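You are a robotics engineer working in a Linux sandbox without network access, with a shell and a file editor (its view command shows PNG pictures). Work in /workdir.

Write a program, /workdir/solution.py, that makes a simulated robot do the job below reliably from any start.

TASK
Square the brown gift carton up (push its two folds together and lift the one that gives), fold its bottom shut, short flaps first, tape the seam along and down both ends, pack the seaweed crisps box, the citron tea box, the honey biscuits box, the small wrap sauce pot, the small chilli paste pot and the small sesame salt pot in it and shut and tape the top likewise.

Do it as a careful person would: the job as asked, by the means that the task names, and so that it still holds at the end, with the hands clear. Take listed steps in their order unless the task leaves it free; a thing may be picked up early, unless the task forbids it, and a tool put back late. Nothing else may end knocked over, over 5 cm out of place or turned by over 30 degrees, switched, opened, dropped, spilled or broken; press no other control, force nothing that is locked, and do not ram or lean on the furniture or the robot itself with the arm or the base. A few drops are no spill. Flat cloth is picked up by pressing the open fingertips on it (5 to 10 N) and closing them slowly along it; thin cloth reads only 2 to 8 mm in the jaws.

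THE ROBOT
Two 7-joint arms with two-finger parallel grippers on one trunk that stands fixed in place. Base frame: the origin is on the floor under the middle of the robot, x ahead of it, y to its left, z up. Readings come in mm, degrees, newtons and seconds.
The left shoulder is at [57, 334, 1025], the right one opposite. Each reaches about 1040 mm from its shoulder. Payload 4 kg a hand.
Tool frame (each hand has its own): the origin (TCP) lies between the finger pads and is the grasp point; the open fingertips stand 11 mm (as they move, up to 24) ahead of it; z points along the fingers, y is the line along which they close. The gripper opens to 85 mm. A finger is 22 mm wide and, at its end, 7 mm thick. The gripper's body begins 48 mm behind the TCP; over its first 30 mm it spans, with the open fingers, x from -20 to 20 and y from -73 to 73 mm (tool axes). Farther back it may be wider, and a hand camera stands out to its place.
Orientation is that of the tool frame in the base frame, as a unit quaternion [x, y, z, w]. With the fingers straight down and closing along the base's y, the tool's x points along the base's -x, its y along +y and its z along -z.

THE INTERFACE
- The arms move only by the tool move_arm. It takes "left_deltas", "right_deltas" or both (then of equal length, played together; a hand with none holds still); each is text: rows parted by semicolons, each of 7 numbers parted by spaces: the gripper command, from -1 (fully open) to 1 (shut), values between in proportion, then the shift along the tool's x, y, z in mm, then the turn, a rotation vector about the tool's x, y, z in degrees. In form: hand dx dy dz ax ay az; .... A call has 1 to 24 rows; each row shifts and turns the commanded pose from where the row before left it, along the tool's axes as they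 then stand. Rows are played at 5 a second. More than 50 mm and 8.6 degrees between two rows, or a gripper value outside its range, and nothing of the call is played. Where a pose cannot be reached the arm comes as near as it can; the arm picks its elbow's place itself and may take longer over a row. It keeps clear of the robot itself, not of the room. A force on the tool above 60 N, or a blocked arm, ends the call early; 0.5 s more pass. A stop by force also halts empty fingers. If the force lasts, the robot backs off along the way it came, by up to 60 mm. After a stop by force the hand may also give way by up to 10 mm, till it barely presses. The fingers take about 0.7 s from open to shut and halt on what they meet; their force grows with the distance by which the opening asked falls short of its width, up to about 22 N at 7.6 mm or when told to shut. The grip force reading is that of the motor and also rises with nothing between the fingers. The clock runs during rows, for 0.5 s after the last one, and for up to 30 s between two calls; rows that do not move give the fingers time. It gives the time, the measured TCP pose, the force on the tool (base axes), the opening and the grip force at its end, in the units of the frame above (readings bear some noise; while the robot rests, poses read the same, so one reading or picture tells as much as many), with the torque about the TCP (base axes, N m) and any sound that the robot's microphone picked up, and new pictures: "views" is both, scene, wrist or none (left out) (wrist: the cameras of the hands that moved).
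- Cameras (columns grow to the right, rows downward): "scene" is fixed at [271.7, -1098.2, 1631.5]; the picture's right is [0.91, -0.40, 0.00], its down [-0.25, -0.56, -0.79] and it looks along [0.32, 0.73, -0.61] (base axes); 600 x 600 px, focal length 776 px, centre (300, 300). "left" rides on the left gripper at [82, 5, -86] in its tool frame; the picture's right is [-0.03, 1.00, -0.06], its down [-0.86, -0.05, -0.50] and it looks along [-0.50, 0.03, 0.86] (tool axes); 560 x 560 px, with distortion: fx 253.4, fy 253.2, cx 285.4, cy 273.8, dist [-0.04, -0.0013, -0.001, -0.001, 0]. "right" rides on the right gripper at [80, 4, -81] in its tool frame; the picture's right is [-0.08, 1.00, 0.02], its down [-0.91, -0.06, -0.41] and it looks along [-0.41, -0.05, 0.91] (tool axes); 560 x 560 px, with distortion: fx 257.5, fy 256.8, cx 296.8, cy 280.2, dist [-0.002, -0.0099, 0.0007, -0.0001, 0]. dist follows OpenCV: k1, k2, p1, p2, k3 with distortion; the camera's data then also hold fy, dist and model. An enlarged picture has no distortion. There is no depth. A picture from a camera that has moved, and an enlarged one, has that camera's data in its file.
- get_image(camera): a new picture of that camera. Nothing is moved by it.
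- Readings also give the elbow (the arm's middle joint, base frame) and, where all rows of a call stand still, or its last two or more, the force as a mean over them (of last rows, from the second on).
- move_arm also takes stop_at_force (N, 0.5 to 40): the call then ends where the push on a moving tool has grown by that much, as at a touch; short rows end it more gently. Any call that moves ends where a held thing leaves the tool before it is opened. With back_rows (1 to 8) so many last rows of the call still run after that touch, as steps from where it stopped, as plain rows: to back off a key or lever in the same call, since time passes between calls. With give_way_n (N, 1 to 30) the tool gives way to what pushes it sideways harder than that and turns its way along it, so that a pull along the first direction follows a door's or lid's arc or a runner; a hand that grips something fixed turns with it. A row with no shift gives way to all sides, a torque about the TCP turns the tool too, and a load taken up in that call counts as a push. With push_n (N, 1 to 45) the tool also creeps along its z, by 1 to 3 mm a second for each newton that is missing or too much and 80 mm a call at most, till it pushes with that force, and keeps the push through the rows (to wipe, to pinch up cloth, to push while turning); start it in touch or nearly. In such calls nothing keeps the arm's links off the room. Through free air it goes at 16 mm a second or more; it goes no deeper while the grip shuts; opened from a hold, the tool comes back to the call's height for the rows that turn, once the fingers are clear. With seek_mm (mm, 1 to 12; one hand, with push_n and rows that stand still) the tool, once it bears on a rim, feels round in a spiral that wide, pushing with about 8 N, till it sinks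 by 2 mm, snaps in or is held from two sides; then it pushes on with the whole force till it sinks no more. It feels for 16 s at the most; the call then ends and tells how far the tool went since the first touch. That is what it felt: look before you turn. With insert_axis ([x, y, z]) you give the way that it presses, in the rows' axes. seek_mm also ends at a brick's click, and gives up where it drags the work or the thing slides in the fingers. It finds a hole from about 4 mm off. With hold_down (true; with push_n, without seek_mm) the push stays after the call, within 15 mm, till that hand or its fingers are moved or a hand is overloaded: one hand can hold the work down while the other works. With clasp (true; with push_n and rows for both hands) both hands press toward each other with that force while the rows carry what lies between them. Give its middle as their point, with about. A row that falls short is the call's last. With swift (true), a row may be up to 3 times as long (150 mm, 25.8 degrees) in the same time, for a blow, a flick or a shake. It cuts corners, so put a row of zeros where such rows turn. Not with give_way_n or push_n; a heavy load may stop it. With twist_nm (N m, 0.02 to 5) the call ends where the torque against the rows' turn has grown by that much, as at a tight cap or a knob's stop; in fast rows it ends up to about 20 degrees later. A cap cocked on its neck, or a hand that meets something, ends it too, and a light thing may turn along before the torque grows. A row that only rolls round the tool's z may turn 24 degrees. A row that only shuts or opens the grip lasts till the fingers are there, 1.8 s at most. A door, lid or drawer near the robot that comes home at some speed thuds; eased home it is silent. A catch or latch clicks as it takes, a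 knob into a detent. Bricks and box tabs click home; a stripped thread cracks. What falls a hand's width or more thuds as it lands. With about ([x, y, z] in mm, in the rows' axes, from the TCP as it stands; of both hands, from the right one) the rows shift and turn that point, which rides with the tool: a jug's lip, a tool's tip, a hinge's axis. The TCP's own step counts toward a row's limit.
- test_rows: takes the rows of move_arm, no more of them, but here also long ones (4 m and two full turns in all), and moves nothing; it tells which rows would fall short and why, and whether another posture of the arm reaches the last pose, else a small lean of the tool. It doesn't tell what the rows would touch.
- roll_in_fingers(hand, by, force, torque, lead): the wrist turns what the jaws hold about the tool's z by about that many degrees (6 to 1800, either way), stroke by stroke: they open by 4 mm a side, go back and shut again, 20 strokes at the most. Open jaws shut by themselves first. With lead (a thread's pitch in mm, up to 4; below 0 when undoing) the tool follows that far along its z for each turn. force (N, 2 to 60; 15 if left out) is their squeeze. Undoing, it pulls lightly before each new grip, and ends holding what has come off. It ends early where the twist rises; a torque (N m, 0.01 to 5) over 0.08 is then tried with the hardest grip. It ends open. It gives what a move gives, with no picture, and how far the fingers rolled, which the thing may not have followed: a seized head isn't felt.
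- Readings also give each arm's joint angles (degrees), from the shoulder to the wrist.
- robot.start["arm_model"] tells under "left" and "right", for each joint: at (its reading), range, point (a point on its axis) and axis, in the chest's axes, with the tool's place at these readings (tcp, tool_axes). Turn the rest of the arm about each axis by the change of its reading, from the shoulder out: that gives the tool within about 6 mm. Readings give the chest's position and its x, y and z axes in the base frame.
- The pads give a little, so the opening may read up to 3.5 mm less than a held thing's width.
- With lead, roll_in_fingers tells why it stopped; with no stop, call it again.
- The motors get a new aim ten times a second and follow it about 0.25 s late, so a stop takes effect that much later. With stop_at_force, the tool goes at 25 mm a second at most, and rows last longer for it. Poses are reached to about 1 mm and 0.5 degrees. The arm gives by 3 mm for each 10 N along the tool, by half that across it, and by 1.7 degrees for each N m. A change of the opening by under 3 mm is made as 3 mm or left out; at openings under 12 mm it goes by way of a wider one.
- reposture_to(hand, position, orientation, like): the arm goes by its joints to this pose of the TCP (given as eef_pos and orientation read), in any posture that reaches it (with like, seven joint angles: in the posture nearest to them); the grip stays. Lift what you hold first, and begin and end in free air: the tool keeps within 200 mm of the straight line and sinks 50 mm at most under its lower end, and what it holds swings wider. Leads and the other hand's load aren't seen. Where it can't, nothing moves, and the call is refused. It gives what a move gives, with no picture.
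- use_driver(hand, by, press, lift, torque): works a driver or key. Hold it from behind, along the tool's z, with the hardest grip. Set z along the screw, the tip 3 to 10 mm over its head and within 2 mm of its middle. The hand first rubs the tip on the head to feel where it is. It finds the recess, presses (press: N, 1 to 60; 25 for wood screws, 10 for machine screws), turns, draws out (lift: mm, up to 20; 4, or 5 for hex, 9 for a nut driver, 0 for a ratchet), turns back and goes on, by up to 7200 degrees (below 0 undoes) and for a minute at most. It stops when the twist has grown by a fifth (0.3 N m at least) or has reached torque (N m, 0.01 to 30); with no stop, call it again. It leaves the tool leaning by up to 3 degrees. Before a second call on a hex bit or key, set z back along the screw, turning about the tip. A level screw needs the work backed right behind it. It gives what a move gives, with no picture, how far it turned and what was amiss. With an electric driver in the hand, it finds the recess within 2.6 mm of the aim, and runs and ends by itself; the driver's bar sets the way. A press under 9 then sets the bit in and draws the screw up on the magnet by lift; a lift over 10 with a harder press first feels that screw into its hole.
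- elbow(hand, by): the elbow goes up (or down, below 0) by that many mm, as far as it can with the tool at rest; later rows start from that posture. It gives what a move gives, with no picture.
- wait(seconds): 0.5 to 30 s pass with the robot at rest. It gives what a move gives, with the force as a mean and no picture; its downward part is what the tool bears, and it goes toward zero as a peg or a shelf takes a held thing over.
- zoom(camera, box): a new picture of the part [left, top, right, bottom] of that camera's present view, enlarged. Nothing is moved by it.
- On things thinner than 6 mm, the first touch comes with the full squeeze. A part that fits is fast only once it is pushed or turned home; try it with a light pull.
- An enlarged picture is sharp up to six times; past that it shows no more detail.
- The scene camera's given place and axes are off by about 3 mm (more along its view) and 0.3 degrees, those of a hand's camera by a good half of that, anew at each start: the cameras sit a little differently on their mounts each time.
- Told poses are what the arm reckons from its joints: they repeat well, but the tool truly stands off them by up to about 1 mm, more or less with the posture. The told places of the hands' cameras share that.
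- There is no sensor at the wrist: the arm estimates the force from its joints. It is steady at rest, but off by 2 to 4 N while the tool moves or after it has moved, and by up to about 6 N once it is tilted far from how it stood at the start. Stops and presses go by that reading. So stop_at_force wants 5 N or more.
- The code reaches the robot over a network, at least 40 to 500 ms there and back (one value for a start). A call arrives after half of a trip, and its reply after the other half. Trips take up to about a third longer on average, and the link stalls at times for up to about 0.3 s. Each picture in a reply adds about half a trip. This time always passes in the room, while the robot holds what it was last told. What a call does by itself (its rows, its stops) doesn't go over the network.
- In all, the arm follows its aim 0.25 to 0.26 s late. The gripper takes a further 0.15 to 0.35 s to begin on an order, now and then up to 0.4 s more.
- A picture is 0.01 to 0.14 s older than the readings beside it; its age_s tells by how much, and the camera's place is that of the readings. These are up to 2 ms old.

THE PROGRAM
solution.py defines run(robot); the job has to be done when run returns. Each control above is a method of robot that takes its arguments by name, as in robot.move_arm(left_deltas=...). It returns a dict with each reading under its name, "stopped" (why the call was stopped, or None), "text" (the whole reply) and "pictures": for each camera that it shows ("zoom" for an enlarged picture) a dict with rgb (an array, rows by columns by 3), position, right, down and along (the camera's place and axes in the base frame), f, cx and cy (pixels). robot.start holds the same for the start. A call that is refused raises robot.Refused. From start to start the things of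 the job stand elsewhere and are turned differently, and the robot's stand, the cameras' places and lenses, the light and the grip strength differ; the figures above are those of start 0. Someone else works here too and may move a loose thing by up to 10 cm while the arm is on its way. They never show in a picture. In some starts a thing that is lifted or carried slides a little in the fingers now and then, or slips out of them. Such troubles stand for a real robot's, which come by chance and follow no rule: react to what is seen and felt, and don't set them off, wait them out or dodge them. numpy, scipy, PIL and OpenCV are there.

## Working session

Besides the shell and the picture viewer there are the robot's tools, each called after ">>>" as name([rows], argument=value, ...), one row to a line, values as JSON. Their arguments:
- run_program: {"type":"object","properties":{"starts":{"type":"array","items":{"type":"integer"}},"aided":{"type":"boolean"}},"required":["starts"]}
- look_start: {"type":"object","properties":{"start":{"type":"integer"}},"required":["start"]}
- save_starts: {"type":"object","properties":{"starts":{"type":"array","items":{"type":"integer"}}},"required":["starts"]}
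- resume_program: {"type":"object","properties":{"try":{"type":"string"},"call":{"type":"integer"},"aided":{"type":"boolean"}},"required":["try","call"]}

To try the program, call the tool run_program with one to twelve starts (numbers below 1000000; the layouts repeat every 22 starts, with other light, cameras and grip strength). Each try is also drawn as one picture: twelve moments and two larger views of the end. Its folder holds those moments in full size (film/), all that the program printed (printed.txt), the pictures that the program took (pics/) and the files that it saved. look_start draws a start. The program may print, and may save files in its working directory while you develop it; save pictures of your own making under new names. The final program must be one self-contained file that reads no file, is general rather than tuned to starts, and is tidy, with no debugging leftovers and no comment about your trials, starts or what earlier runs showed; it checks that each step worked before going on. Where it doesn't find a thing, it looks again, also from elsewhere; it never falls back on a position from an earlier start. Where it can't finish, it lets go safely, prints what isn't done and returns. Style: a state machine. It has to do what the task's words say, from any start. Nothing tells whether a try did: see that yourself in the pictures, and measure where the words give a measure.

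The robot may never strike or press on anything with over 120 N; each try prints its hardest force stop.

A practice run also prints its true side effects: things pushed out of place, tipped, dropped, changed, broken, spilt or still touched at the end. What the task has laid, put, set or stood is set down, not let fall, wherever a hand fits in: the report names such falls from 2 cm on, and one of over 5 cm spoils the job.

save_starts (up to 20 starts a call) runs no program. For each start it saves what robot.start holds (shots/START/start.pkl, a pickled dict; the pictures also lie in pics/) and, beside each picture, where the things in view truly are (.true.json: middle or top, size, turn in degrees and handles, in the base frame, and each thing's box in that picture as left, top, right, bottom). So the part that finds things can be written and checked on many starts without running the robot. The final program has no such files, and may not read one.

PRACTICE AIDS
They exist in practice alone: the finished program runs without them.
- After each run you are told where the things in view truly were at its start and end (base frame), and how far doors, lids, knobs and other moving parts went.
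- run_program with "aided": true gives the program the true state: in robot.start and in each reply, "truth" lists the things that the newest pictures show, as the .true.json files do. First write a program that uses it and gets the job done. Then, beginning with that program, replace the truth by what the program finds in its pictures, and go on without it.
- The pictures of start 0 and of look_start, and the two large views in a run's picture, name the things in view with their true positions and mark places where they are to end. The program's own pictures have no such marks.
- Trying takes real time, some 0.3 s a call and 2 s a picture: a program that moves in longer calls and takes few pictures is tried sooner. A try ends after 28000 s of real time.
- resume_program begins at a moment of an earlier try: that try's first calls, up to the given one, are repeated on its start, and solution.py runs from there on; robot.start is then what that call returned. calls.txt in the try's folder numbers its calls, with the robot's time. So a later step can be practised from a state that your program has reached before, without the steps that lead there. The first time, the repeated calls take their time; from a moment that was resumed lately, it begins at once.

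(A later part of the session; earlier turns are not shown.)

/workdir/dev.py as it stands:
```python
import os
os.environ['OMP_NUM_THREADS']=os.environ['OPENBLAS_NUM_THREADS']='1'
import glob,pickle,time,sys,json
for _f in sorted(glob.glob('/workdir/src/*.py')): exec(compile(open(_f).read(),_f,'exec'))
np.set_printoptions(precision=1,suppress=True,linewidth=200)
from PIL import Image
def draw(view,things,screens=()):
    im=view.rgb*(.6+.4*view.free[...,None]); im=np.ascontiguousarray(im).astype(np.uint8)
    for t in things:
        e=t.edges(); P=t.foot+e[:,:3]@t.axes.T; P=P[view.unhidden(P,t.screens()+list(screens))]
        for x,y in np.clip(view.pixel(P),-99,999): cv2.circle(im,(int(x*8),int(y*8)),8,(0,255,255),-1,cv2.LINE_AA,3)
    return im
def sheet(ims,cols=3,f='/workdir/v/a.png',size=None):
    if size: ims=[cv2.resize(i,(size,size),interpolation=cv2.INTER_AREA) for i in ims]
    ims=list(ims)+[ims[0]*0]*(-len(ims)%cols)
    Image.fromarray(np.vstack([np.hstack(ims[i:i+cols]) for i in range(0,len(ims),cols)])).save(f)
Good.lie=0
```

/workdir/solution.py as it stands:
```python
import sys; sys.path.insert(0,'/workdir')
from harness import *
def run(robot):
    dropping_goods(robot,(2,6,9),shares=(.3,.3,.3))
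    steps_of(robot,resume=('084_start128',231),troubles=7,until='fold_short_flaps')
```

>>> resume_program(try="084_start128", call=231, aided=true)

```text
start 128: the program ran to its end; ended at 1426 s after 243 calls; force stops 0; side effects: gift wrap was dropped, not set down; picture: runs/095_start128/film.png
truly, at the start (base frame, mm): seaweed crisps box middle [736.0, 261.0, 759.0], turned 1.0 degrees; brown gift carton inside top [669.0, -49.0, 821.0], turned -106.0 degrees; citron tea box middle [760.0, 342.0, 759.0], turned 149.0 degrees; honey biscuits box middle [704.0, 197.0, 759.0], turned 10.0 degrees; small wrap sauce pot middle [641.0, 278.0, 759.0], turned 87.0 degrees; small chilli paste pot middle [626.0, 195.0, 759.0], turned 41.0 degrees; small sesame salt pot middle [674.0, 353.0, 759.0], turned 82.0 degrees; goods tray middle [694.0, 273.0, 743.0], turned 164.0 degrees; brown gift carton back bottom flap middle [580.0, -190.0, 749.0], turned to 0.0 degrees (shut 90.0, open 0.0); brown gift carton front bottom flap middle [624.0, -36.0, 739.0], turned to 0.0 degrees (shut 90.0, open 0.0); brown gift carton left bottom flap middle [635.0, -13.0, 746.0], turned to 0.0 degrees (shut 90.0, open 0.0); brown gift carton right bottom flap middle [577.0, -215.0, 742.0], turned to -0.0 degrees (shut 90.0, open 0.0)
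truly, at the end (base frame, mm): brown gift carton middle [722.0, -118.0, 785.0], turned -85.0 degrees; seaweed crisps box middle [736.0, 261.0, 759.0], turned 1.0 degrees; citron tea box middle [760.0, 342.0, 759.0], turned 149.0 degrees; honey biscuits box middle [705.0, 197.0, 759.0], turned 10.0 degrees; small wrap sauce pot middle [596.0, 29.0, 755.0], turned -19.0 degrees; small chilli paste pot middle [641.0, -128.0, 759.0], turned -97.0 degrees; small sesame salt pot middle [674.0, 353.0, 759.0], turned 82.0 degrees; goods tray middle [694.0, 273.0, 743.0], turned 164.0 degrees; brown gift carton left wall middle [632.0, -22.0, 785.0], turned to 87.6 degrees (shut 90.0, open 0.0); brown gift carton left bottom flap middle [637.0, -62.0, 743.0], turned to 89.9 degrees (shut 90.0, open 0.0); brown gift carton back top flap middle [561.0, -138.0, 871.0], turned to 1.3 degrees (shut 90.0, open 0.0); brown gift carton back wall middle [560.0, -138.0, 785.0], turned to 92.4 degrees (shut 90.0, open 0.0); brown gift carton front top flap middle [722.0, -118.0, 871.0], turned to -0.2 degrees (shut 90.0, open 0.0); brown gift carton back bottom flap middle [600.0, -135.0, 739.0], turned to 90.2 degrees (shut 90.0, open 0.0); brown gift carton right top flap middle [650.0, -235.0, 867.0], turned to 0.0 degrees (shut 90.0, open 0.0); brown gift carton right bottom flap middle [645.0, -194.0, 743.0], turned to 89.9 degrees (shut 90.0, open 0.0)
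truly, parts that move: brown gift carton back bottom flap turns from 90 (shut) to 0 (open) degrees: 0 at the start, 0 to 90.3 on the way, 90.2 at the end; brown gift carton front bottom flap turns from 90 (shut) to 0 (open) degrees: 0 at the start, 0 to 90.3 on the way, 90.2 at the end; brown gift carton left bottom flap turns from 90 (shut) to 0 (open) degrees: 0 at the start, 0 to 92.1 on the way, 89.9 at the end; brown gift carton right bottom flap turns from 90 (shut) to 0 (open) degrees: -0 at the start, -0 to 91.2 on the way, 89.9 at the end; brown gift carton right wall turns from 90 (shut) to 0 (open) degrees: 2 at the start, 2 to 135 on the way, 87.6 at the end; brown gift carton back wall turns from 90 (shut) to 0 (open) degrees: 178 at the start, 45 to 178 on the way, 92.4 at the end; brown gift carton right top flap turns from 90 (shut) to 0 (open) degrees: -0 at the start, -0 to -0 on the way, 0 at the end; brown gift carton back top flap turns from 90 (shut) to 0 (open) degrees: 0 at the start, 0 to 2 on the way, 1.3 at the end
```

```bash
cd /workdir && d=$(ls -d runs/* | tail -1); echo $d; grep -v "confirm carton\|locate carton\|INSPECT\|REFUSED\|STRAY\| !" $d/log.txt | cut -c1-190 | head -50
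```

```text
runs/095_start128
231 PACK t=636 real=778
   236 confirm pot [629.1 195.6 740.1] -1.4 s=0.62 err [3.1 0.6 -0.9] -42
   251 packed True pot [638.8 -131.2 739.6] 17.2 s=0.57 err [-2.2 -3.2 -1.4] -66
251 PACK t=685 real=834
   254 confirm pot [639.5 276.8 740.1] -14.1 s=0.65 err [-1.5 -1.2 -0.9] 79
267 PACK t=732 real=884
   272 confirm pot [565.8 82.4 736.1] -31.4 s=0.49 err [-0.2 3.4 -0.9] -83
   281 pack:662 heard: thud
DROPPED 285 small wrap sauce pot from [-165.4 -27.7 197.9] to [-163.1 -30.6 18.9] tilt 0
FAILED 285 Trouble('dropped') pack:662 reach:63 approach:291 travel:156
293 COUNT_GOODS t=793 real=943
   296 packed False pot [635.2 -79. 743.1] 1.7 s=0.10 err [-5.8 49. 2.1] -81
   329 goods pot0 0.73 err [0.3 0.1 -0.9] 72; box0 0.69 err [0.1 -0.1 -0.9] -1; box0 0.66 err [-0.2 -0.4 -0.9] 0; box0 0.61 err [-0.7 -0.1 -0.9] -0; pot1 0.48 err [-102.9 -121.2 -4.9] -9;
329 PACK t=922 real=1077
   334 confirm pot [598.3 211.3 736.1] 79.0 s=0.47 err [-75.7 -141.7 -4.9] -3
FAILED 334 Trouble('the pot is not where it was') pack:661 pick_up:677 g:54 confirm:130
340 COUNT_GOODS t=958 real=1110
   342 packed False pot [635.4 -79.1 743.1] 0.9 s=0.09 err [-5.6 48.9 2.1] -82
   375 goods pot0 0.73 err [0.3 0.1 -0.9] 72; box0 0.69 err [0.3 -0.4 -0.9] -1; box0 0.64 err [-0.2 -0.6 -0.9] 0; box0 0.60 err [-0.7 -0.4 -0.9] -0; pot1 0.43 err [-104.4 -126.6 -4.9] -9;
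375 PACK t=1084 real=1239
   380 confirm pot [597.2 209.8 736.1] 79.4 s=0.47 err [-76.8 -143.2 -4.9] -3
FAILED 380 Trouble('the pot is not where it was') pack:661 pick_up:677 g:54 confirm:130
386 COUNT_GOODS t=1118 real=1272
   388 packed False pot [636.1 -78.7 743.1] 6.4 s=0.10 err [-4.9 49.3 2.1] -77
   422 goods pot0 0.73 err [0.3 0.1 -0.9] 79; box0 0.71 err [0.1 0.1 -0.9] -1; box0 0.66 err [-0.2 -0.4 -0.9] 0; box0 0.63 err [-0.7 -0.1 -0.9] -0; pot1 0.46 err [-103.9 -124.7 -4.9] -8;
422 PACK t=1247 real=1403
   427 confirm pot [597.4 209.7 736.1] 80.9 s=0.47 err [-76.6 -143.3 -4.9] -1
FAILED 427 Trouble('the pot is not where it was') pack:661 pick_up:677 g:54 confirm:130
433 COUNT_GOODS t=1282 real=1435
   435 packed False pot [635.2 -78.9 743.1] 7.4 s=0.10 err [-5.8 49.1 2.1] -76
   468 goods pot0 0.73 err [0.3 0.1 -0.9] 71; box0 0.69 err [0.3 -0.1 -0.9] -1; box0 0.64 err [-0.2 -0.4 -0.9] 0; box0 0.60 err [-0.7 -0.1 -0.9] -0; pot1 0.45 err [-103.9 -124.1 -4.9] -9;
468 PACK t=1407 real=1554
   473 confirm pot [597.4 209.6 736.1] 80.9 s=0.47 err [-76.6 -143.4 -4.9] -1
FAILED 473 Trouble('the pot is not where it was') pack:661 pick_up:677 g:54 confirm:130
```

```bash
cd /workdir && ls && wc -l src/*.py sol_v13a.py
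```

```text
__pycache__
br.sh
bs.sh
build.py
cf.py
conf.py
conf.txt
cp.py
cs.py
ct.py
db.pkl
db.py
dev.py
dl.sh
dp.py
dp.sh
dry.py
drystubs.py
dt.py
e1.py
ed.py
ends.py
fg.py
fmap.py
fs.py
gf.py
gt.py
harness.py
last.sh
lg.sh
lib.py
mont.py
nips.py
os.py
ph.py
pics
pk.py
plan.py
pw.py
py
refit.py
runs
sealed.py
sh1.py
shots
sol_v12a.py
sol_v13a.py
solution.py
src
src_bak10
src_bak11
src_bak13
src_bak9
start0
t1.py
t2.py
tab.py
tc.py
tl.py
top.py
toproll.py
tp.py
tw.py
v
why.py
   140 src/a_base.py
   410 src/b_robot.py
   178 src/c_sight.py
   410 src/d_things.py
   223 src/e_bench.py
   777 src/f_job.py
  2059 sol_v13a.py
  4197 total
```

```bash
cd /workdir && cp sol_v13a.py solution.py && diff -r src src_bak13 | head -600
```

```text
diff -r src/b_robot.py src_bak13/b_robot.py
104,109d103
<     def effort(self, starts, goals):
<         """How awkward a carry between postures is: the widest turn of a joint, and how far the tool heels over midway."""
<         ways = np.linspace(starts, goals, 7)
<         lean = np.arccos(np.clip(-self.forward(ways.reshape(-1, 7))[1][:, 2, 2], -1, 1)).reshape(ways.shape[:-1])
<         return np.abs(goals - starts).max(-1) + 4 * (lean.max(0) - lean[[0, -1]].max(0))
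< 
305,306c299,300
<             merit = np.minimum(ease, 22) + np.minimum(room, 70) / 2 + elbow / 40 - np.abs(ways[:, 0, 4])
<             merit -= 8 * arm.effort(now, ways[:, 0]) if len(self.load[hand]) else 2.5 * np.abs(ways[:, 0] - now).max(1)
---
>             merit = np.minimum(ease, 22) + np.minimum(room, 70) / 2 + elbow / 40
>             merit -= (8 if len(self.load[hand]) else 2.5) * np.abs(ways[:, 0] - now).max(1) + np.abs(ways[:, 0, 4])
309c303
<                 merit += (np.minimum(ease, 22) - 12 * arm.effort(ways[:, :1], later[:, 0])).max(1)
---
>                 merit += (np.minimum(ease, 22) - 12 * np.abs(ways[:, :1] - later[:, 0]).max(2)).max(1)
diff -r src/d_things.py src_bak13/d_things.py
173,186c173,176
< class Good(Thing):
<     """One of the six goods. A grip is a width and the yaws toward which the hand may lean with it.
< 
<     A lie is a turn of its body and the height of its middle; the first is upright, the others come of a fall.
<     """
<     BLUR, HEIGHT = 3, 36
< 
<     def __init__(self, foot, yaw, lie=0):
<         super().__init__(foot, yaw)
<         self.lie = lie
< 
<     def body(self):
<         axes, height = self.LIES[self.lie]
<         return height * UP - axes[:, 2] * self.HEIGHT / 2, axes
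---
> class Box(Thing):
>     """One of the three boxes. A grip is a width and the yaws toward which the hand may lean with it."""
>     NAME, RADIUS, SWING, BLUR, SURE, HEIGHT = 'box', 70, 90, 3, 0.3, 36
>     GRIPS = ((46, (0, 180)), (72, (90, 270)))
189c179
<         return placed(self.SOLIDS, *self.body())
---
>         return [block((0, 0, 18), (72, 46, 36))]
192,229c182
<         return carried(self.BALLS, *self.body())
< 
<     def grasp(self, azimuth, tilt):
<         origin, axes = self.body()
<         return self.at(*origin + 31 * axes[:, 2]), self.axes @ axes @ leaning(heading(azimuth), tilt)
< 
<     def stands_out(self, views):
<         """The share of its outline across which the hue changes."""
<         points = np.vstack([outline(solid, 6)[:, :3] for solid in self.solids()])
<         changes = [0]
<         for view in views:
<             hull = points[cv2.convexHull(view.pixel(points).astype(np.float32), returnPoints=False)[:, 0]]
<             rim = line(*hull, hull[0], spacing=4)[:, :3]
<             rim = rim[view.read(view.free, rim) > 0.9]
<             if len(rim):
<                 inside, outside = np.log(view.read(view.rgb, rim + np.multiply.outer((-0.15, 0.15), rim - self.middle())) + 10)
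<                 changes += list((inside - outside).std(1) > 0.1)
<         return np.mean(changes)
< 
<     def lettering(self, views):
<         """Above zero if the views show print on what is taken for its top, below zero if they show none."""
<         origin, axes = self.body()
<         points = np.array([self.at(*origin + axes @ (x, y, self.HEIGHT)) for x, y in product(steps(-14, 14, 1.5), repeat=2)])
<         facing = [view for view in views if unit(view.eye - self.foot) @ self.axes @ axes[:, 2] > 0.3]
<         return sum(norm(view.read(view.maps[0], points)).mean() - 0.2 for view in facing)
< 
<     def refine(self, views):
<         """Of the two ends of a good that lies tipped over, the printed one is its top."""
<         if self.lie and type(self)(self.foot, self.yaw + 180, self.lie).lettering(views) > self.lettering(views):
<             self.yaw += 180
< 
< 
< class Box(Good):
<     NAME, RADIUS, SWING, SURE = 'box', 70, 90, 0.46
<     SOLIDS = [block((0, 0, 18), (72, 46, 36))]
<     BALLS = np.array(list(product((-29, 0, 29), (-16, 16), (9, 27), (9,))), float)
<     GRIPS = (46, (0, 180)), (72, (90, 270))
<     LIES = (np.eye(3), 18), (turn(X, 90), 23), (turn(X, 90) @ turn(UP, 90), 36)
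---
>         return np.array([(x, y, z, 9) for x in (-29, 0, 29) for y in (-16, 16) for z in (9, 27)], float)
232,233c185
<         edges = outline(self.shape()[0], 3)
<         return edges[edges[:, 2] > edges[:, 2].max() - 1]
---
>         return line(*[(36 * x, 23 * y, 36) for x, y in ((1, 1), (1, -1), (-1, -1), (-1, 1), (1, 1))], spacing=3)
236,239c188,190
< class Pot(Good):
<     NAME, RADIUS, SURE = 'pot', 60, 0.41
<     SOLIDS = [block((0, 0, 18), (53, 14, 36), turn(UP, yaw)) for yaw in range(0, 180, 45)]
<     BALLS = np.array([(*(18 * heading(yaw) + z * UP), 9) for yaw in range(0, 360, 45) for z in (9, 27)])
---
> class Pot(Thing):
>     """One of the three pots."""
>     NAME, RADIUS, SWING, BLUR, SURE, HEIGHT = 'pot', 60, 0, 3, 0.3, 36
241d191
<     LIES = (np.eye(3), 18), (turn(X, 90), 27)
243,245c193,197
<     @property
<     def SWING(self):
<         return 180 * self.lie
---
>     def shape(self):
>         return [block((0, 0, 18), (53, 14, 36), turn(UP, yaw)) for yaw in range(0, 180, 45)]
> 
>     def balls(self):
>         return np.array([(*(18 * heading(a) + z * UP), 9) for a in range(0, 360, 45) for z in (9, 27)])
248,251c200
<         origin, axes = self.body()
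<         rims = np.vstack([circle(z * UP, radius, spacing=3) for z, radius in ((0, 25), (self.HEIGHT, 27))])
<         rims = np.hstack([origin + rims[:, :3] @ axes.T, rims[:, 3:] @ axes.T])
<         return rims[rims[:, 2] > 24]
---
>         return circle((0, 0, 36), 27, spacing=3)
diff -r src/e_bench.py src_bak13/e_bench.py
100c100
<         return self.carton.screens() if isinstance(thing, (Good, Gun)) else []
---
>         return self.carton.screens() if isinstance(thing, (Box, Pot, Gun)) else []
162,164c162,165
<     def find_goods(self, views, probe, count):
<         """The best matches round the probe for goods of its kind that lie as it does, outside the carton."""
<         places, found = places_round(probe, 130, 5, np.unique(steps(-probe.SWING, probe.SWING, 10))), []
---
>     def find_goods(self, views, kind, count, centre, reach, taken=()):
>         """The best matches for goods of one kind, on the tray or beside it."""
>         probe, found = kind(centre, 0), []
>         places = places_round(probe, reach, 5, np.unique(steps(-kind.SWING, kind.SWING, 10)))
167,169c168,169
<         scores[(np.abs((places[:, :3] - self.carton.foot) @ self.carton.axes)[:, :2] < (120, 95)).all(1)] = -9
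<         for _ in range(count + 7):
<             for other in self.goods + found:
---
>         for _ in range(count + 5):
>             for other in list(taken) + found:
172c172
<             found.append(moved(probe, place[:3], place[3]))
---
>             found.append(kind(place[:3], place[3]))
174,176c174
<             found[-1].refine(views)
<             found[-1].score += 0.3 * (found[-1].stands_out(views) - 0.7)
<         return [good for good in found if good.score > good.SURE]
---
>         return sorted((good for good in found if good.score > good.SURE), key=lambda good: -good.score)[:count]
178,185c176,179
<     def find_all_goods(self, spots, fallen=False):
<         """Look for the goods that are still to be packed: on the tray, round the given spots, then farther afield.
< 
<         Where one may have fallen, each place is looked at from three sides, for goods that lie in any way.
<         """
<         missing = {Pot: max(3 - self.packed, 0), Box: min(6 - self.packed, 3)}
<         around = [self.tray.foot + (x, y, 0) for x, y in ((0, -190), (210, -190), (210, 30), (0, 190), (210, 250))]
<         around += [self.carton.foot + (x, y, 0) for x, y in ((200, -40), (0, -220), (-140, 60))]
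---
>     def find_all_goods(self, spots):
>         """Look for the goods that are still to be packed: on the tray, round the given spots, then farther afield."""
>         wanted = {Pot: max(3 - self.packed, 0), Box: min(6 - self.packed, 3)}
>         around = [self.tray.foot + 150 * heading(yaw) for yaw in (-90, 0, 90)]
187,199c181,187
<         for i, centre in enumerate([self.tray.foot, *spots, self.tray.foot, *around]):
<             hand, wary = 'left' if centre[1] > -200 else 'right', fallen or i > 0
<             sides, views = ((0, (20, 35, 50, 5)), (-60, (35, 25, 12)), (60, (35, 25, 12))), []
<             for side in sides[:3 if wary else 1]:
<                 with suppress(Trouble):
<                     views.append(self.gaze(hand, centre + 40 * UP, 190, *side))
<             probes = [kind(centre, 0, lie) for kind in missing if missing[kind] and views for lie in range(len(kind.LIES) if wary else 1)]
<             found = [good for probe in probes for good in self.find_goods(views, probe, missing[type(probe)])]
<             for good in sorted(found, key=lambda good: -good.score):
<                 if missing[type(good)] and all(norm(good.foot - other.foot) > 38 for other in self.goods):
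<                     missing[type(good)] -= 1
<                     self.goods.append(good)
<             if not any(missing.values()):
---
>         for i, centre in enumerate([self.tray.foot, *spots, *around, self.tray.foot]):
>             hand = 'left' if centre[1] > -200 else 'right'
>             views = [self.gaze(hand, centre + 40 * UP, 190, 25 * (i % 3 - 1) * (i > 0), (20, 35, 50, 5))]
>             for kind, count in wanted.items():
>                 missing = count - sum(isinstance(good, kind) for good in self.goods)
>                 self.goods += self.find_goods(views, kind, missing, centre, 130, self.goods) if missing else []
>             if len(self.goods) == sum(wanted.values()):
diff -r src/f_job.py src_bak13/f_job.py
9d8
< GOOD_TILTS = {'upright': (10, -12, 18, 0, 30, -20, 40), 'righting': (55, -35, 65, -42, 48), 'lying': (90, -90, 105, -105, 75, -75, -120)}
70,71d68
<         if carton.floored and self.packed < 6:
<             return 'count_goods'
73a71,72
>         if carton.floored and self.packed < 6:
>             return 'count_goods'
584c583
<             pose = good.grasp(azimuth, tilt)
---
>             pose = good.at(0, 0, 31), good.axes @ leaning(heading(azimuth), tilt)
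587c586,587
<         choice, merit = self.rig.best(hand, way, (azimuths,), self.solids(but), width + 11, wanted=7, fussy=0)
---
>         solids = self.solids(but, self.table)
>         choice, merit = self.rig.best(hand, way, (azimuths,), solids, width + 11, wanted=7, fussy=0)
592,593c592,593
<         plans, tilts = [(-np.inf,)], GOOD_TILTS['lying' if end.lie else 'righting' if start.lie else 'upright']
<         for (rank, tilt), (width, azimuths) in product(enumerate(tilts), good.GRIPS):
---
>         plans = [(-np.inf,)]
>         for (rank, tilt), (width, azimuths) in product(enumerate((10, -12, 18, 0, 30, -20, 40)), good.GRIPS):
601,602c601,602
<     def relay_spots(self, good, lie):
<         """Free places on the table between the two arms, the most promising first; lying, the good turns its top to the robot."""
---
>     def relay_spots(self, good):
>         """Free places on the table between the two arms, the most promising first."""
611,612c611,612
<             for swing in (0, -35, 35, 90) if lie or isinstance(good, Box) else (0,):
<                 yield type(good)(foot, yaw_of(self.homeward('right', foot)) + 90 + swing, lie)
---
>             for swing in (0, -35, 35, 90) if good.SWING else (0,):
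>                 yield moved(good, foot, yaw_of(self.homeward('right', foot)) + 90 + swing)
624,627c624,625
<         self.find_all_goods([good.foot for good in self.goods if norm(good.foot - self.tray.foot) > 130], bool(self.way_back))
<         if not self.goods:
<             return 'inspect'
<         return 'bring_back' if self.work_site()[1] > 25 else 'pack'
---
>         self.find_all_goods([good.foot for good in self.goods if norm(good.foot - self.tray.foot) > 130])
>         return 'pack' if self.goods else 'inspect'
630c628
<         """Put the next good in; what lies tipped over, or what neither hand can bring alone, goes by way of the table."""
---
>         """Put the next good in; what neither hand can bring alone is first passed on over the table."""
635,641d632
<         def prospect(good, spot):
<             """The merit of the move that would follow one to the spot."""
<             if not spot.lie:
<                 return self.transfer_plan('right', good, spot, slot, lift)[0] - 3
<             upright = kind(spot.foot, spot.yaw + 90 * (spot.lie - 1))
<             return max(self.transfer_plan(hand, good, spot, upright, 80)[0] for hand in HANDS) - 15
< 
646,650c637,641
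<                 for spot in [spot for lie in sorted({0, good.lie}) for spot in self.relay_spots(good, lie)]:
<                     onward = prospect(good, spot)
<                     for hand in () if onward < WORST_MERIT else HANDS if good.lie else ('left',):
<                         merit, *rest = self.transfer_plan(hand, good, good, spot, 80)
<                         yield min(merit, onward), *rest, hand, good, spot
---
>                 for spot in self.relay_spots(good):
>                     onward = self.transfer_plan('right', good, spot, slot, lift)[0]
>                     if onward > WORST_MERIT:
>                         merit, *rest = self.transfer_plan('left', good, good, spot, 80)
>                         yield min(merit, onward - 3), *rest, 'left', good, spot
660d650
<         self.reach(hand, fetch(), min(85, width + 13), then=put())
668c658
<             self.goods[self.goods.index(good)] = end
---
>             good.foot, good.yaw = end.foot, end.yaw
676a667
>         self.reach(hand, fetch(), min(85, width + 13))
```

```bash
cd /workdir && cat pw.py && cat harness.py && cat ed.py && ls runs | tail -15 && ls runs/095*/ runs/094*/
```

```text
# true and phantom matches of goods in three views
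from dev import *
def job(f):
    raws,things,probe,T=pickle.load(open(f,'rb')); V=[View(*r) for r in raws]; B=Bench.__new__(Bench); B.table,B.sign,B.tray=things[:3]; B.carton=[t for t in things if 'carton' in t.NAME][0]; out=[]; B.goods=[]
    for kind in (Box,Pot):
        kind.SURE=0.2
        for lie in range(len(kind.LIES)):
            for g in B.find_goods(V,kind(probe.foot,0,lie),0):
                t=min([t for k,t in T.items() if k[-3:] in('box','pot') and 'goal' not in k],key=lambda t:norm(g.foot[:2]-t['centre'][:2])); d=norm(g.middle()-t['centre'])
                ok=t['name'][-3:]==g.NAME and d<7 and (t.get('tilt',0)>45)==(lie>0)
                out.append((f[5:],g,'true' if ok else 'on %s%d'%(t['name'][-3:],t.get('tilt',0)>45) if d<40 else 'phantom',d,g.lettering(V),type(g)(g.foot,g.yaw+180,lie).lettering(V),g.stands_out(V)))
    return out
if __name__=='__main__':
    from multiprocessing import Pool
    R=sum(Pool(2).map(job,sys.argv[1:]),[]); pickle.dump(R,open('/tmp/pw.pkl','wb'))
    for key in sorted({(r[1].NAME,r[1].lie) for r in R}):
        print(*key,*['%s: %s'%(tag,' '.join('%.2f/%.1f'%x for x in sorted([(r[1].score,r[6]) for r in R if (r[1].NAME,r[1].lie,r[2])==(*key,tag)],key=lambda x:(x[0]+.3*x[1])*(1 if tag=='true' else -1))[:(6 if tag=='true' else 2)])) for tag in sorted({r[2] for r in R if (r[1].NAME,r[1].lie)==key})])
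    for r in R:
        if r[2]=='true' and r[1].lie: print(r[0],r[1].NAME,r[1].lie,'%.2f d=%.1f letters %.2f %.2f out %.2f'%(r[1].score,*r[3:]))
# dev harness: logging, overlays, checkpoints
from dev import *
import dev,traceback
T0=time.time(); N=[0]; TRUTH={}; FRESH=[]; SPENT=Counter()
def log(*a): print(re.sub(r'(?<=\[) +| +(?=\])|(?<=\S ) +','',' '.join(map(str,a))),file=open('log.txt','a'))
_call=Rig.call
def call(s,name,**k):
    t=time.time()
    try: r=_call(s,name,**k)
    except s.robot.Refused as e: log('   REFUSED',name,k.get('hand'),*([np.degrees(s.posture(k['hand'])).round(),np.round(k['like'])] if 'no way' in str(e) else [str(e)[:200]])); N[0]-=1; raise
    finally: N[0]+=1; SPENT[name]+=time.time()-t
    line=[f'{x.name}:{x.lineno}' for x in traceback.extract_stack() if 'f_job' in x.filename or 'solution' in x.filename][-1:]
    heard=[l for l in r['text'].split('\n') if l.startswith('heard')]
    hs=[h for h in HANDS if h+'_deltas' in k or k.get('hand')==h]
    print(N[0],name[:4],*line,*[f"{h[0]} p{s.pose(h)[0]} lag{s.lag(h) if name=='move_arm' else ''} F{s.force(h)} w{s.width(h):.1f}/{s.reading[h+'_gripper_force']} q{np.degrees(s.posture(h)).round().astype(int)}" for h in hs],*heard,r.get('stopped') or '',file=open('moves.txt','a'))
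    if name=='reposture_to' and not r['stopped']:
        d=np.abs(np.degrees(s.posture(k['hand']))-k['like']).max()
        if d>5: log('  ',N[0],'STRAY %.0f'%d,k['hand'],*line,np.round(k['like']),np.degrees(s.posture(k['hand'])).round())
    if heard: log('  ',N[0],*line,*heard)
    if r.get('truth') and name=='zoom':
        FRESH[:]=[t['name'].replace('brown gift ','') for t in r['truth']]; TRUTH.update(zip(FRESH,r['truth']))
    return r
Rig.call=call
_vi=View.__init__
def vi(s,p,b): _vi(s,p,b); s.raw=(p,b); s.n=N[0]
View.__init__=vi
def angles(): return ' '.join(''.join(w[0] for w in k.split()[1:3])+'=%g'%TRUTH[k]['now'] for k in sorted(FRESH,key=lambda k:k.split()[:0:-1]) if abs(TRUTH[k].get('now',0))>1.5 and 'back wall' not in k)
def error(t):
    if not FRESH: return ''
    if isinstance(t,Carton):
        for a,b in(('carton left wall','carton right wall'),('carton','carton back wall')):
            if a in FRESH and b in FRESH: return 'err %s '%(t.middle()-(np.array(TRUTH[a]['centre'])+TRUTH[b]['centre'])/2)+angles()
        return angles()
    if isinstance(t,FlatCarton) and 'carton' in FRESH: C=TRUTH['carton']; return 'err %s'%(t.foot-C['centre']-80*heading(C['yaw'])+2*UP)
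    C=[TRUTH[k] for k in FRESH if k.endswith(t.NAME) and 'goal' not in k]
    if C: C=min(C,key=lambda c:norm(t.foot-c['centre'])); return 'err %s %.0f'%(t.foot-[*C['centre'][:2],C['foot_top_z'][0]],(t.yaw-C['yaw']+90)%180-90)
    return ''
VIEWS=[]; _view=Rig.view
def view(s,*a,**k): VIEWS.append(_view(s,*a,**k)); return VIEWS[-1]
Rig.view=view
def keep(tag,things,before=None):
    if VIEWS:
        sheet([draw(v,things) for v in VIEWS],len(VIEWS),'o_%03d_%s.jpg'%(N[0],tag))
        pickle.dump(([v.raw for v in VIEWS],things,before,{k:TRUTH[k] for k in FRESH}),open('v_%03d_%s.pkl'%(N[0],tag),'wb'))
    VIEWS.clear()
def say(tag,t): log('  ',N[0],tag,t.NAME,t.foot,'%.1f'%t.yaw,'s=%.2f'%t.score,*['%s=%.0f'%(k[0],v) for k,v in t.angle.items() if abs(v)>1.5],error(t))
LAST=[None]; _seek=Thing.seek
def seek(s,*a,**k): LAST[0]=s; return _seek(s,*a,**k)
Thing.seek=seek
def wrap(name):
    f=getattr(Bench,name)
    def g(s,t,*a,**k):
        VIEWS.clear(); before=deepcopy(t); r=None
        try: r=f(s,t,*a,**k); return r
        finally: o=r if isinstance(r,Thing) else LAST[0]; say(name,o); keep(name,[o],before)
    setattr(Bench,name,g)
wrap('locate'); wrap('confirm')
_se=FallenGun.search
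def se(s,views,*a):
    before=deepcopy(s); r=_se(s,views,*a); T=TRUTH.get('red tape gun') if 'red tape gun' in FRESH else None
    log('  ',N[0],'search %.2f'%s.score,s.at(-94,-16.5,29),Rotation.from_matrix(s.axes).as_euler('ZYX',degrees=True),T and (T['handles'],T['yaw'],T.get('tilt')))
    VIEWS[:]=views; keep('search',[s],(before,a[:2])); return r
FallenGun.search=se
_ip=Job.is_packed
def ip(s,v):
    r=_ip(s,v); say('packed %s'%r,LAST[0]); VIEWS[:]=[v]; keep('packed',[LAST[0]]); return r
Job.is_packed=ip
_plan=Bench.plan
def plan(s,hand,way,*a,**k):
    c=_plan(s,hand,way,*a,**k)
    if '_gun' in way.__qualname__: log('   plan',c)
    return c
Bench.plan=plan
def restore(robot,folder,n):
    job,state=pickle.load(open(f'/workdir/runs/{folder}/ck_{n:03d}.pkl','rb')); job.rig.robot=robot; N[0]=n; return job,state
def checkpoint(job,state):
    robot,job.rig.robot=job.rig.robot,None; pickle.dump((job,state),open('ck_%03d.pkl'%N[0],'wb')); job.rig.robot=robot
    log(N[0],state.upper(),'t=%.0f real=%.0f'%(job.rig.reading['time'],time.time()-T0))
def steps_of(robot,resume=None,count=99,state=None,fix=None,troubles=3,until=None):
    job,st=restore(robot,*resume) if resume else (Job(robot),'survey'); state=state or st
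    if fix: fix(job)
    failed=state.startswith('!'); state=state.strip('!'); visits=Counter()
    while state and count and state!=until:
        checkpoint(job,'!'*failed+state); count-=1; was=state; visits[state,job.taped,job.packed]+=1
        if visits[state,job.taped,job.packed]>(20 if state=='inspect' else 10): break
        try: state,failed=job.recover(state) if failed else getattr(job,state)(),False
        except Exception as e:
            log('FAILED',N[0],repr(e)[:150],*[f'{x.name}:{x.lineno}' for x in traceback.extract_tb(e.__traceback__)][1:]); failed=True; troubles-=1
            if not troubles or 'gun is not to be' in str(e) or not isinstance(e,(Trouble,robot.Refused)): break
        finally:
            if was=='survey':
                log('  survey',*['%s %.2f'%(t.NAME[-3:],t.score)+(' '+error(t) if error(t) and max(map(abs,map(float,re.findall(r'-?[\d.]+',error(t))[:3])))>3 else '') for t in job.things()])
            keep(was,job.things())
    checkpoint(job,'!'*failed+(state or 'end'))
    return job
def probe(job,tag='',cams=('scene',),save=False):
    rig=job.rig; seen={}
    for c in cams:
        r=rig.call('get_image',camera=c); seen.update({t['name'].replace('brown gift ',''):t for t in r['truth']})
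        if save: Image.fromarray(r['pictures'][c]['rgb']).save('p_%03d_%s.jpg'%(N[0],c))
    FRESH[:]=list(seen); TRUTH.update(seen); C=job.carton; A=C.axes
    at=''
    for k in('carton','carton back wall'):
        if k in seen: at+=' %s'%((np.array(seen[k]['centre'])-C.foot)@A)+(' y%.0f'%(seen[k]['yaw']-C.yaw) if k=='carton' else '')
    log('  P',N[0],tag,angles(),at,*[f"{h[0]} lag{rig.lag(h)@A} F{rig.force(h)@A}" for h in HANDS])
def stepwise(job,cams=('scene',),every=3):
    """every listed pose becomes a call of its own, followed by a probe"""
    mv=Rig.move
    def move(s,paths,**k):
        n=len(list(paths.values())[0])
        for i in range(0,n,every):
            r=mv(s,{h:list(p)[i:i+every] for h,p in paths.items()},**k)
            if max(norm(s.lag(h)) for h in HANDS)>1.6: probe(job,[x.lineno for x in traceback.extract_stack() if 'f_job' in x.filename][-1],cams)
        return r
    Rig.move=move
def gunshot(job,tag=''):
    rig=job.rig; v=rig.view('right'); VIEWS.pop(); p,A=rig.pose('right'); g,G=job.grip; R=A@G.T; o=p-R@g; t=TRUTH.get('red tape gun')
    c,h=[(np.array(x)-o)@R for x in (t['centre'],t['handles'][0])]
    pickle.dump((v.raw,(p,A),job.grip,c,h),open('g_%03d.pkl'%N[0],'wb'))
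    log('  G',N[0],tag,c,h,'th%.1f'%np.degrees(np.arctan2(h[2]-c[2],c[0]-h[0])),rig.reading['right_gripper_force'])
_sg=Gun.seen_grip
def sg(v,pose,grip):
    try: return _sg(v,pose,grip)
    finally:
        t=TRUTH.get('red tape gun'); th=''; c=h=None
        if t: R=pose[1]@grip[1].T; c,h=[(np.array(x)-pose[0])@R+grip[0] for x in (t['centre'],t['handles'][0])]; th='true %s %.1f'%(c,np.degrees(np.arctan2(h[2]-c[2],c[0]-h[0])))
        pickle.dump((v.raw,pose,grip,c,h),open('g_%03d.pkl'%N[0],'wb')); log('  ',N[0],'grip',Gun.note[0],'s=%.2f'%Gun.note[1],th)
Gun.seen_grip=staticmethod(sg)

def dropping(robot,plan):
    """dev only: let go of the gun part way through the given carries; plan maps (state,taped) to a count"""
    rnd=np.random.default_rng(int(abs(robot.start['right_eef_pos'][0])*10)); tr=Rig.travel; plan=Counter(plan)
    def travel(s,hand,way,pose):
        fr=sys._getframe(3); key=fr.f_code.co_name,getattr(fr.f_locals.get('self'),'taped',0)
        if hand=='right' and len(s.load[hand]) and plan[key]>0:
            plan[key]-=1; way=way[:max(2,int(len(way)*rnd.uniform(.1,.95)))]; p,R=s.arm[hand].forward(way[-1])[:2]
            tr(s,hand,way,(p[0],R[0])); s.load[hand]=NO_BALLS; s.jaws(right=60); s.call('wait',seconds=1.5); log('DROPPED',N[0],p[0])
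            raise Trouble('dropped')
        return tr(s,hand,way,pose)
    Rig.travel=travel

def dropping_goods(robot,which,seed=0,shares=None):
    """dev only: let go of goods part way through their carries (numbered from 0)"""
    rnd=np.random.default_rng(seed); tr=Rig.travel; n=[-1]
    def travel(s,hand,way,pose):
        fr=sys._getframe(3)
        if len(s.load[hand]) and fr.f_code.co_name=='pack':
            n[0]+=1
            if n[0] in which:
                way=way[:max(2,int(len(way)*(shares[list(which).index(n[0])] if shares else rnd.uniform(.05,1.05))))]; p,R=s.arm[hand].forward(way[-1])[:2]
                tr(s,hand,way,(p[0],R[0])); r=s.call('get_image',camera=hand)
                name=min((t for t in r['truth'] if t['name'][-3:] in('box','pot') and 'goal' not in t['name']),key=lambda t:norm(p[0]-t['centre']))['name']
                s.load[hand]=NO_BALLS; s.jaws(**{hand:min(85,s.width(hand)+6)}); s.call('wait',seconds=3)
                T={t['name']:t for c in('scene','left','right') for t in s.call('get_image',camera=c)['truth']}.get(name,{}); C=fr.f_locals['self'].carton
                log('DROPPED',N[0],name,'from',(p[0]-C.foot)@C.axes,'to',T and (np.array(T['centre'])-C.foot)@C.axes,'tilt',T.get('tilt'))
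                raise Trouble('dropped')
        return tr(s,hand,way,pose)
    Rig.travel=travel
Good.lie=0
_fa=Bench.find_all_goods; _fg=Bench.find_goods
def fg(s,views,probe,count):
    if len(views)>1 and not probe.lie: pickle.dump(([v.raw for v in views],s.things(),probe,dict(TRUTH)),open('w_%03d.pkl'%N[0],'wb'))
    return _fg(s,views,probe,count)
def fa(s,*a):
    try: return _fa(s,*a)
    finally:
        if a[1:] and a[1]: log('  ',N[0],'goods',*['%s%d %.2f %s;'%(g.NAME,g.lie,g.score,error(g)) for g in s.goods])
Bench.find_goods=fg; Bench.find_all_goods=fa
def sync(job,robot,n):
    rig=job.rig; rig.reading.update(robot.start); N[0]=n; job.held={}
    for h in HANDS: rig.aim[h]=rig.pose(h); rig.opening[h]=rig.width(h); rig.load[h]=NO_BALLS
def tipping(job,good,lie,yaw):
    """dev only: lay an upright good over on the table"""
    for spot in job.relay_spots(good,lie):
        for hand in HANDS:
            for tilt,(w,az) in product((55,-35,65),good.GRIPS):
                put,a=job.handling(hand,spot,w,az,tilt,80,good); fetch,b=job.handling(hand,good,w,az,tilt,80,good) if a>-25 else (0,-99)
                if b>-25:
                    job.reach(hand,fetch(),min(85,w+13),then=put()); job.pick_up(hand,good,w,fetch); job.reach(hand,put()); job.set_down(hand,put()); job.goods[job.goods.index(good)]=spot; return spot
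def sub(p,a,b,n=1):
    p='/workdir/'+({'a':'src/a_base.py','b':'src/b_robot.py','c':'src/c_sight.py','d':'src/d_things.py','e':'src/e_bench.py','f':'src/f_job.py'}.get(p,p)); s=open(p).read()
    assert s.count(a)==n,(s.count(a),a); open(p,'w').write(s.replace(a,b))
def cut(p,a,z,b):
    """replace from a up to (not including) z"""
    p='/workdir/'+({'a':'src/a_base.py','b':'src/b_robot.py','c':'src/c_sight.py','d':'src/d_things.py','e':'src/e_bench.py','f':'src/f_job.py'}.get(p,p)); s=open(p).read()
    assert s.count(a)==1,(s.count(a),a); i=s.index(a); j=s.index(z,i+1) if z else len(s); open(p,'w').write(s[:i]+b+s[j:])
def sol(body):
    open('/workdir/solution.py','w').write("import sys; sys.path.insert(0,'/workdir')\nfrom harness import *\ndef run(robot):\n"+''.join('    '+l+'\n' for l in body.strip().split('\n')))
085_start137
085_start138
085_start139
085_start140
085_start141
085_start142
086_start132
087_start132
088_start132
089_start121
090_start126
091_start121
092_start121
094_start121
095_start128
runs/094_start121/:
calls.txt
ck_396.pkl
ck_420.pkl
ck_445.pkl
film
film.png
log.txt
moves.txt
o_365_locate.jpg
o_404_confirm.jpg
o_413_confirm.jpg
o_419_packed.jpg
o_425_confirm.jpg
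o_438_confirm.jpg
o_444_packed.jpg
pics
printed.txt
solution.py
v_365_locate.pkl
v_404_confirm.pkl
v_413_confirm.pkl
v_419_packed.pkl
v_425_confirm.pkl
v_438_confirm.pkl
v_444_packed.pkl
w_372.pkl
w_380.pkl
w_388.pkl

runs/095_start128/:
calls.txt
ck_231.pkl
ck_251.pkl
ck_267.pkl
ck_285.pkl
ck_286.pkl
ck_293.pkl
ck_329.pkl
ck_334.pkl
ck_340.pkl
ck_375.pkl
ck_380.pkl
ck_386.pkl
ck_422.pkl
ck_427.pkl
ck_433.pkl
ck_468.pkl
ck_473.pkl
film
film.png
log.txt
moves.txt
o_236_confirm.jpg
o_245_confirm.jpg
o_251_packed.jpg
o_254_confirm.jpg
o_272_confirm.jpg
o_293_locate.jpg
o_296_packed.jpg
o_329_count_goods.jpg
o_334_confirm.jpg
o_340_locate.jpg
o_342_packed.jpg
o_375_count_goods.jpg
o_380_confirm.jpg
o_386_locate.jpg
o_388_packed.jpg
o_422_count_goods.jpg
o_427_confirm.jpg
o_433_locate.jpg
o_435_packed.jpg
o_468_count_goods.jpg
o_473_confirm.jpg
pics
printed.txt
solution.py
v_236_confirm.pkl
v_245_confirm.pkl
v_251_packed.pkl
v_254_confirm.pkl
v_272_confirm.pkl
v_293_locate.pkl
v_296_packed.pkl
v_329_count_goods.pkl
v_334_confirm.pkl
v_340_locate.pkl
v_342_packed.pkl
v_375_count_goods.pkl
v_380_confirm.pkl
v_386_locate.pkl
v_388_packed.pkl
v_422_count_goods.pkl
v_427_confirm.pkl
v_433_locate.pkl
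v_435_packed.pkl
v_468_count_goods.pkl
v_473_confirm.pkl
w_304.pkl
w_312.pkl
w_320.pkl
w_329.pkl
w_350.pkl
w_358.pkl
w_366.pkl
w_375.pkl
w_396.pkl
w_404.pkl
w_413.pkl
w_422.pkl
w_443.pkl
w_451.pkl
w_459.pkl
w_468.pkl
```

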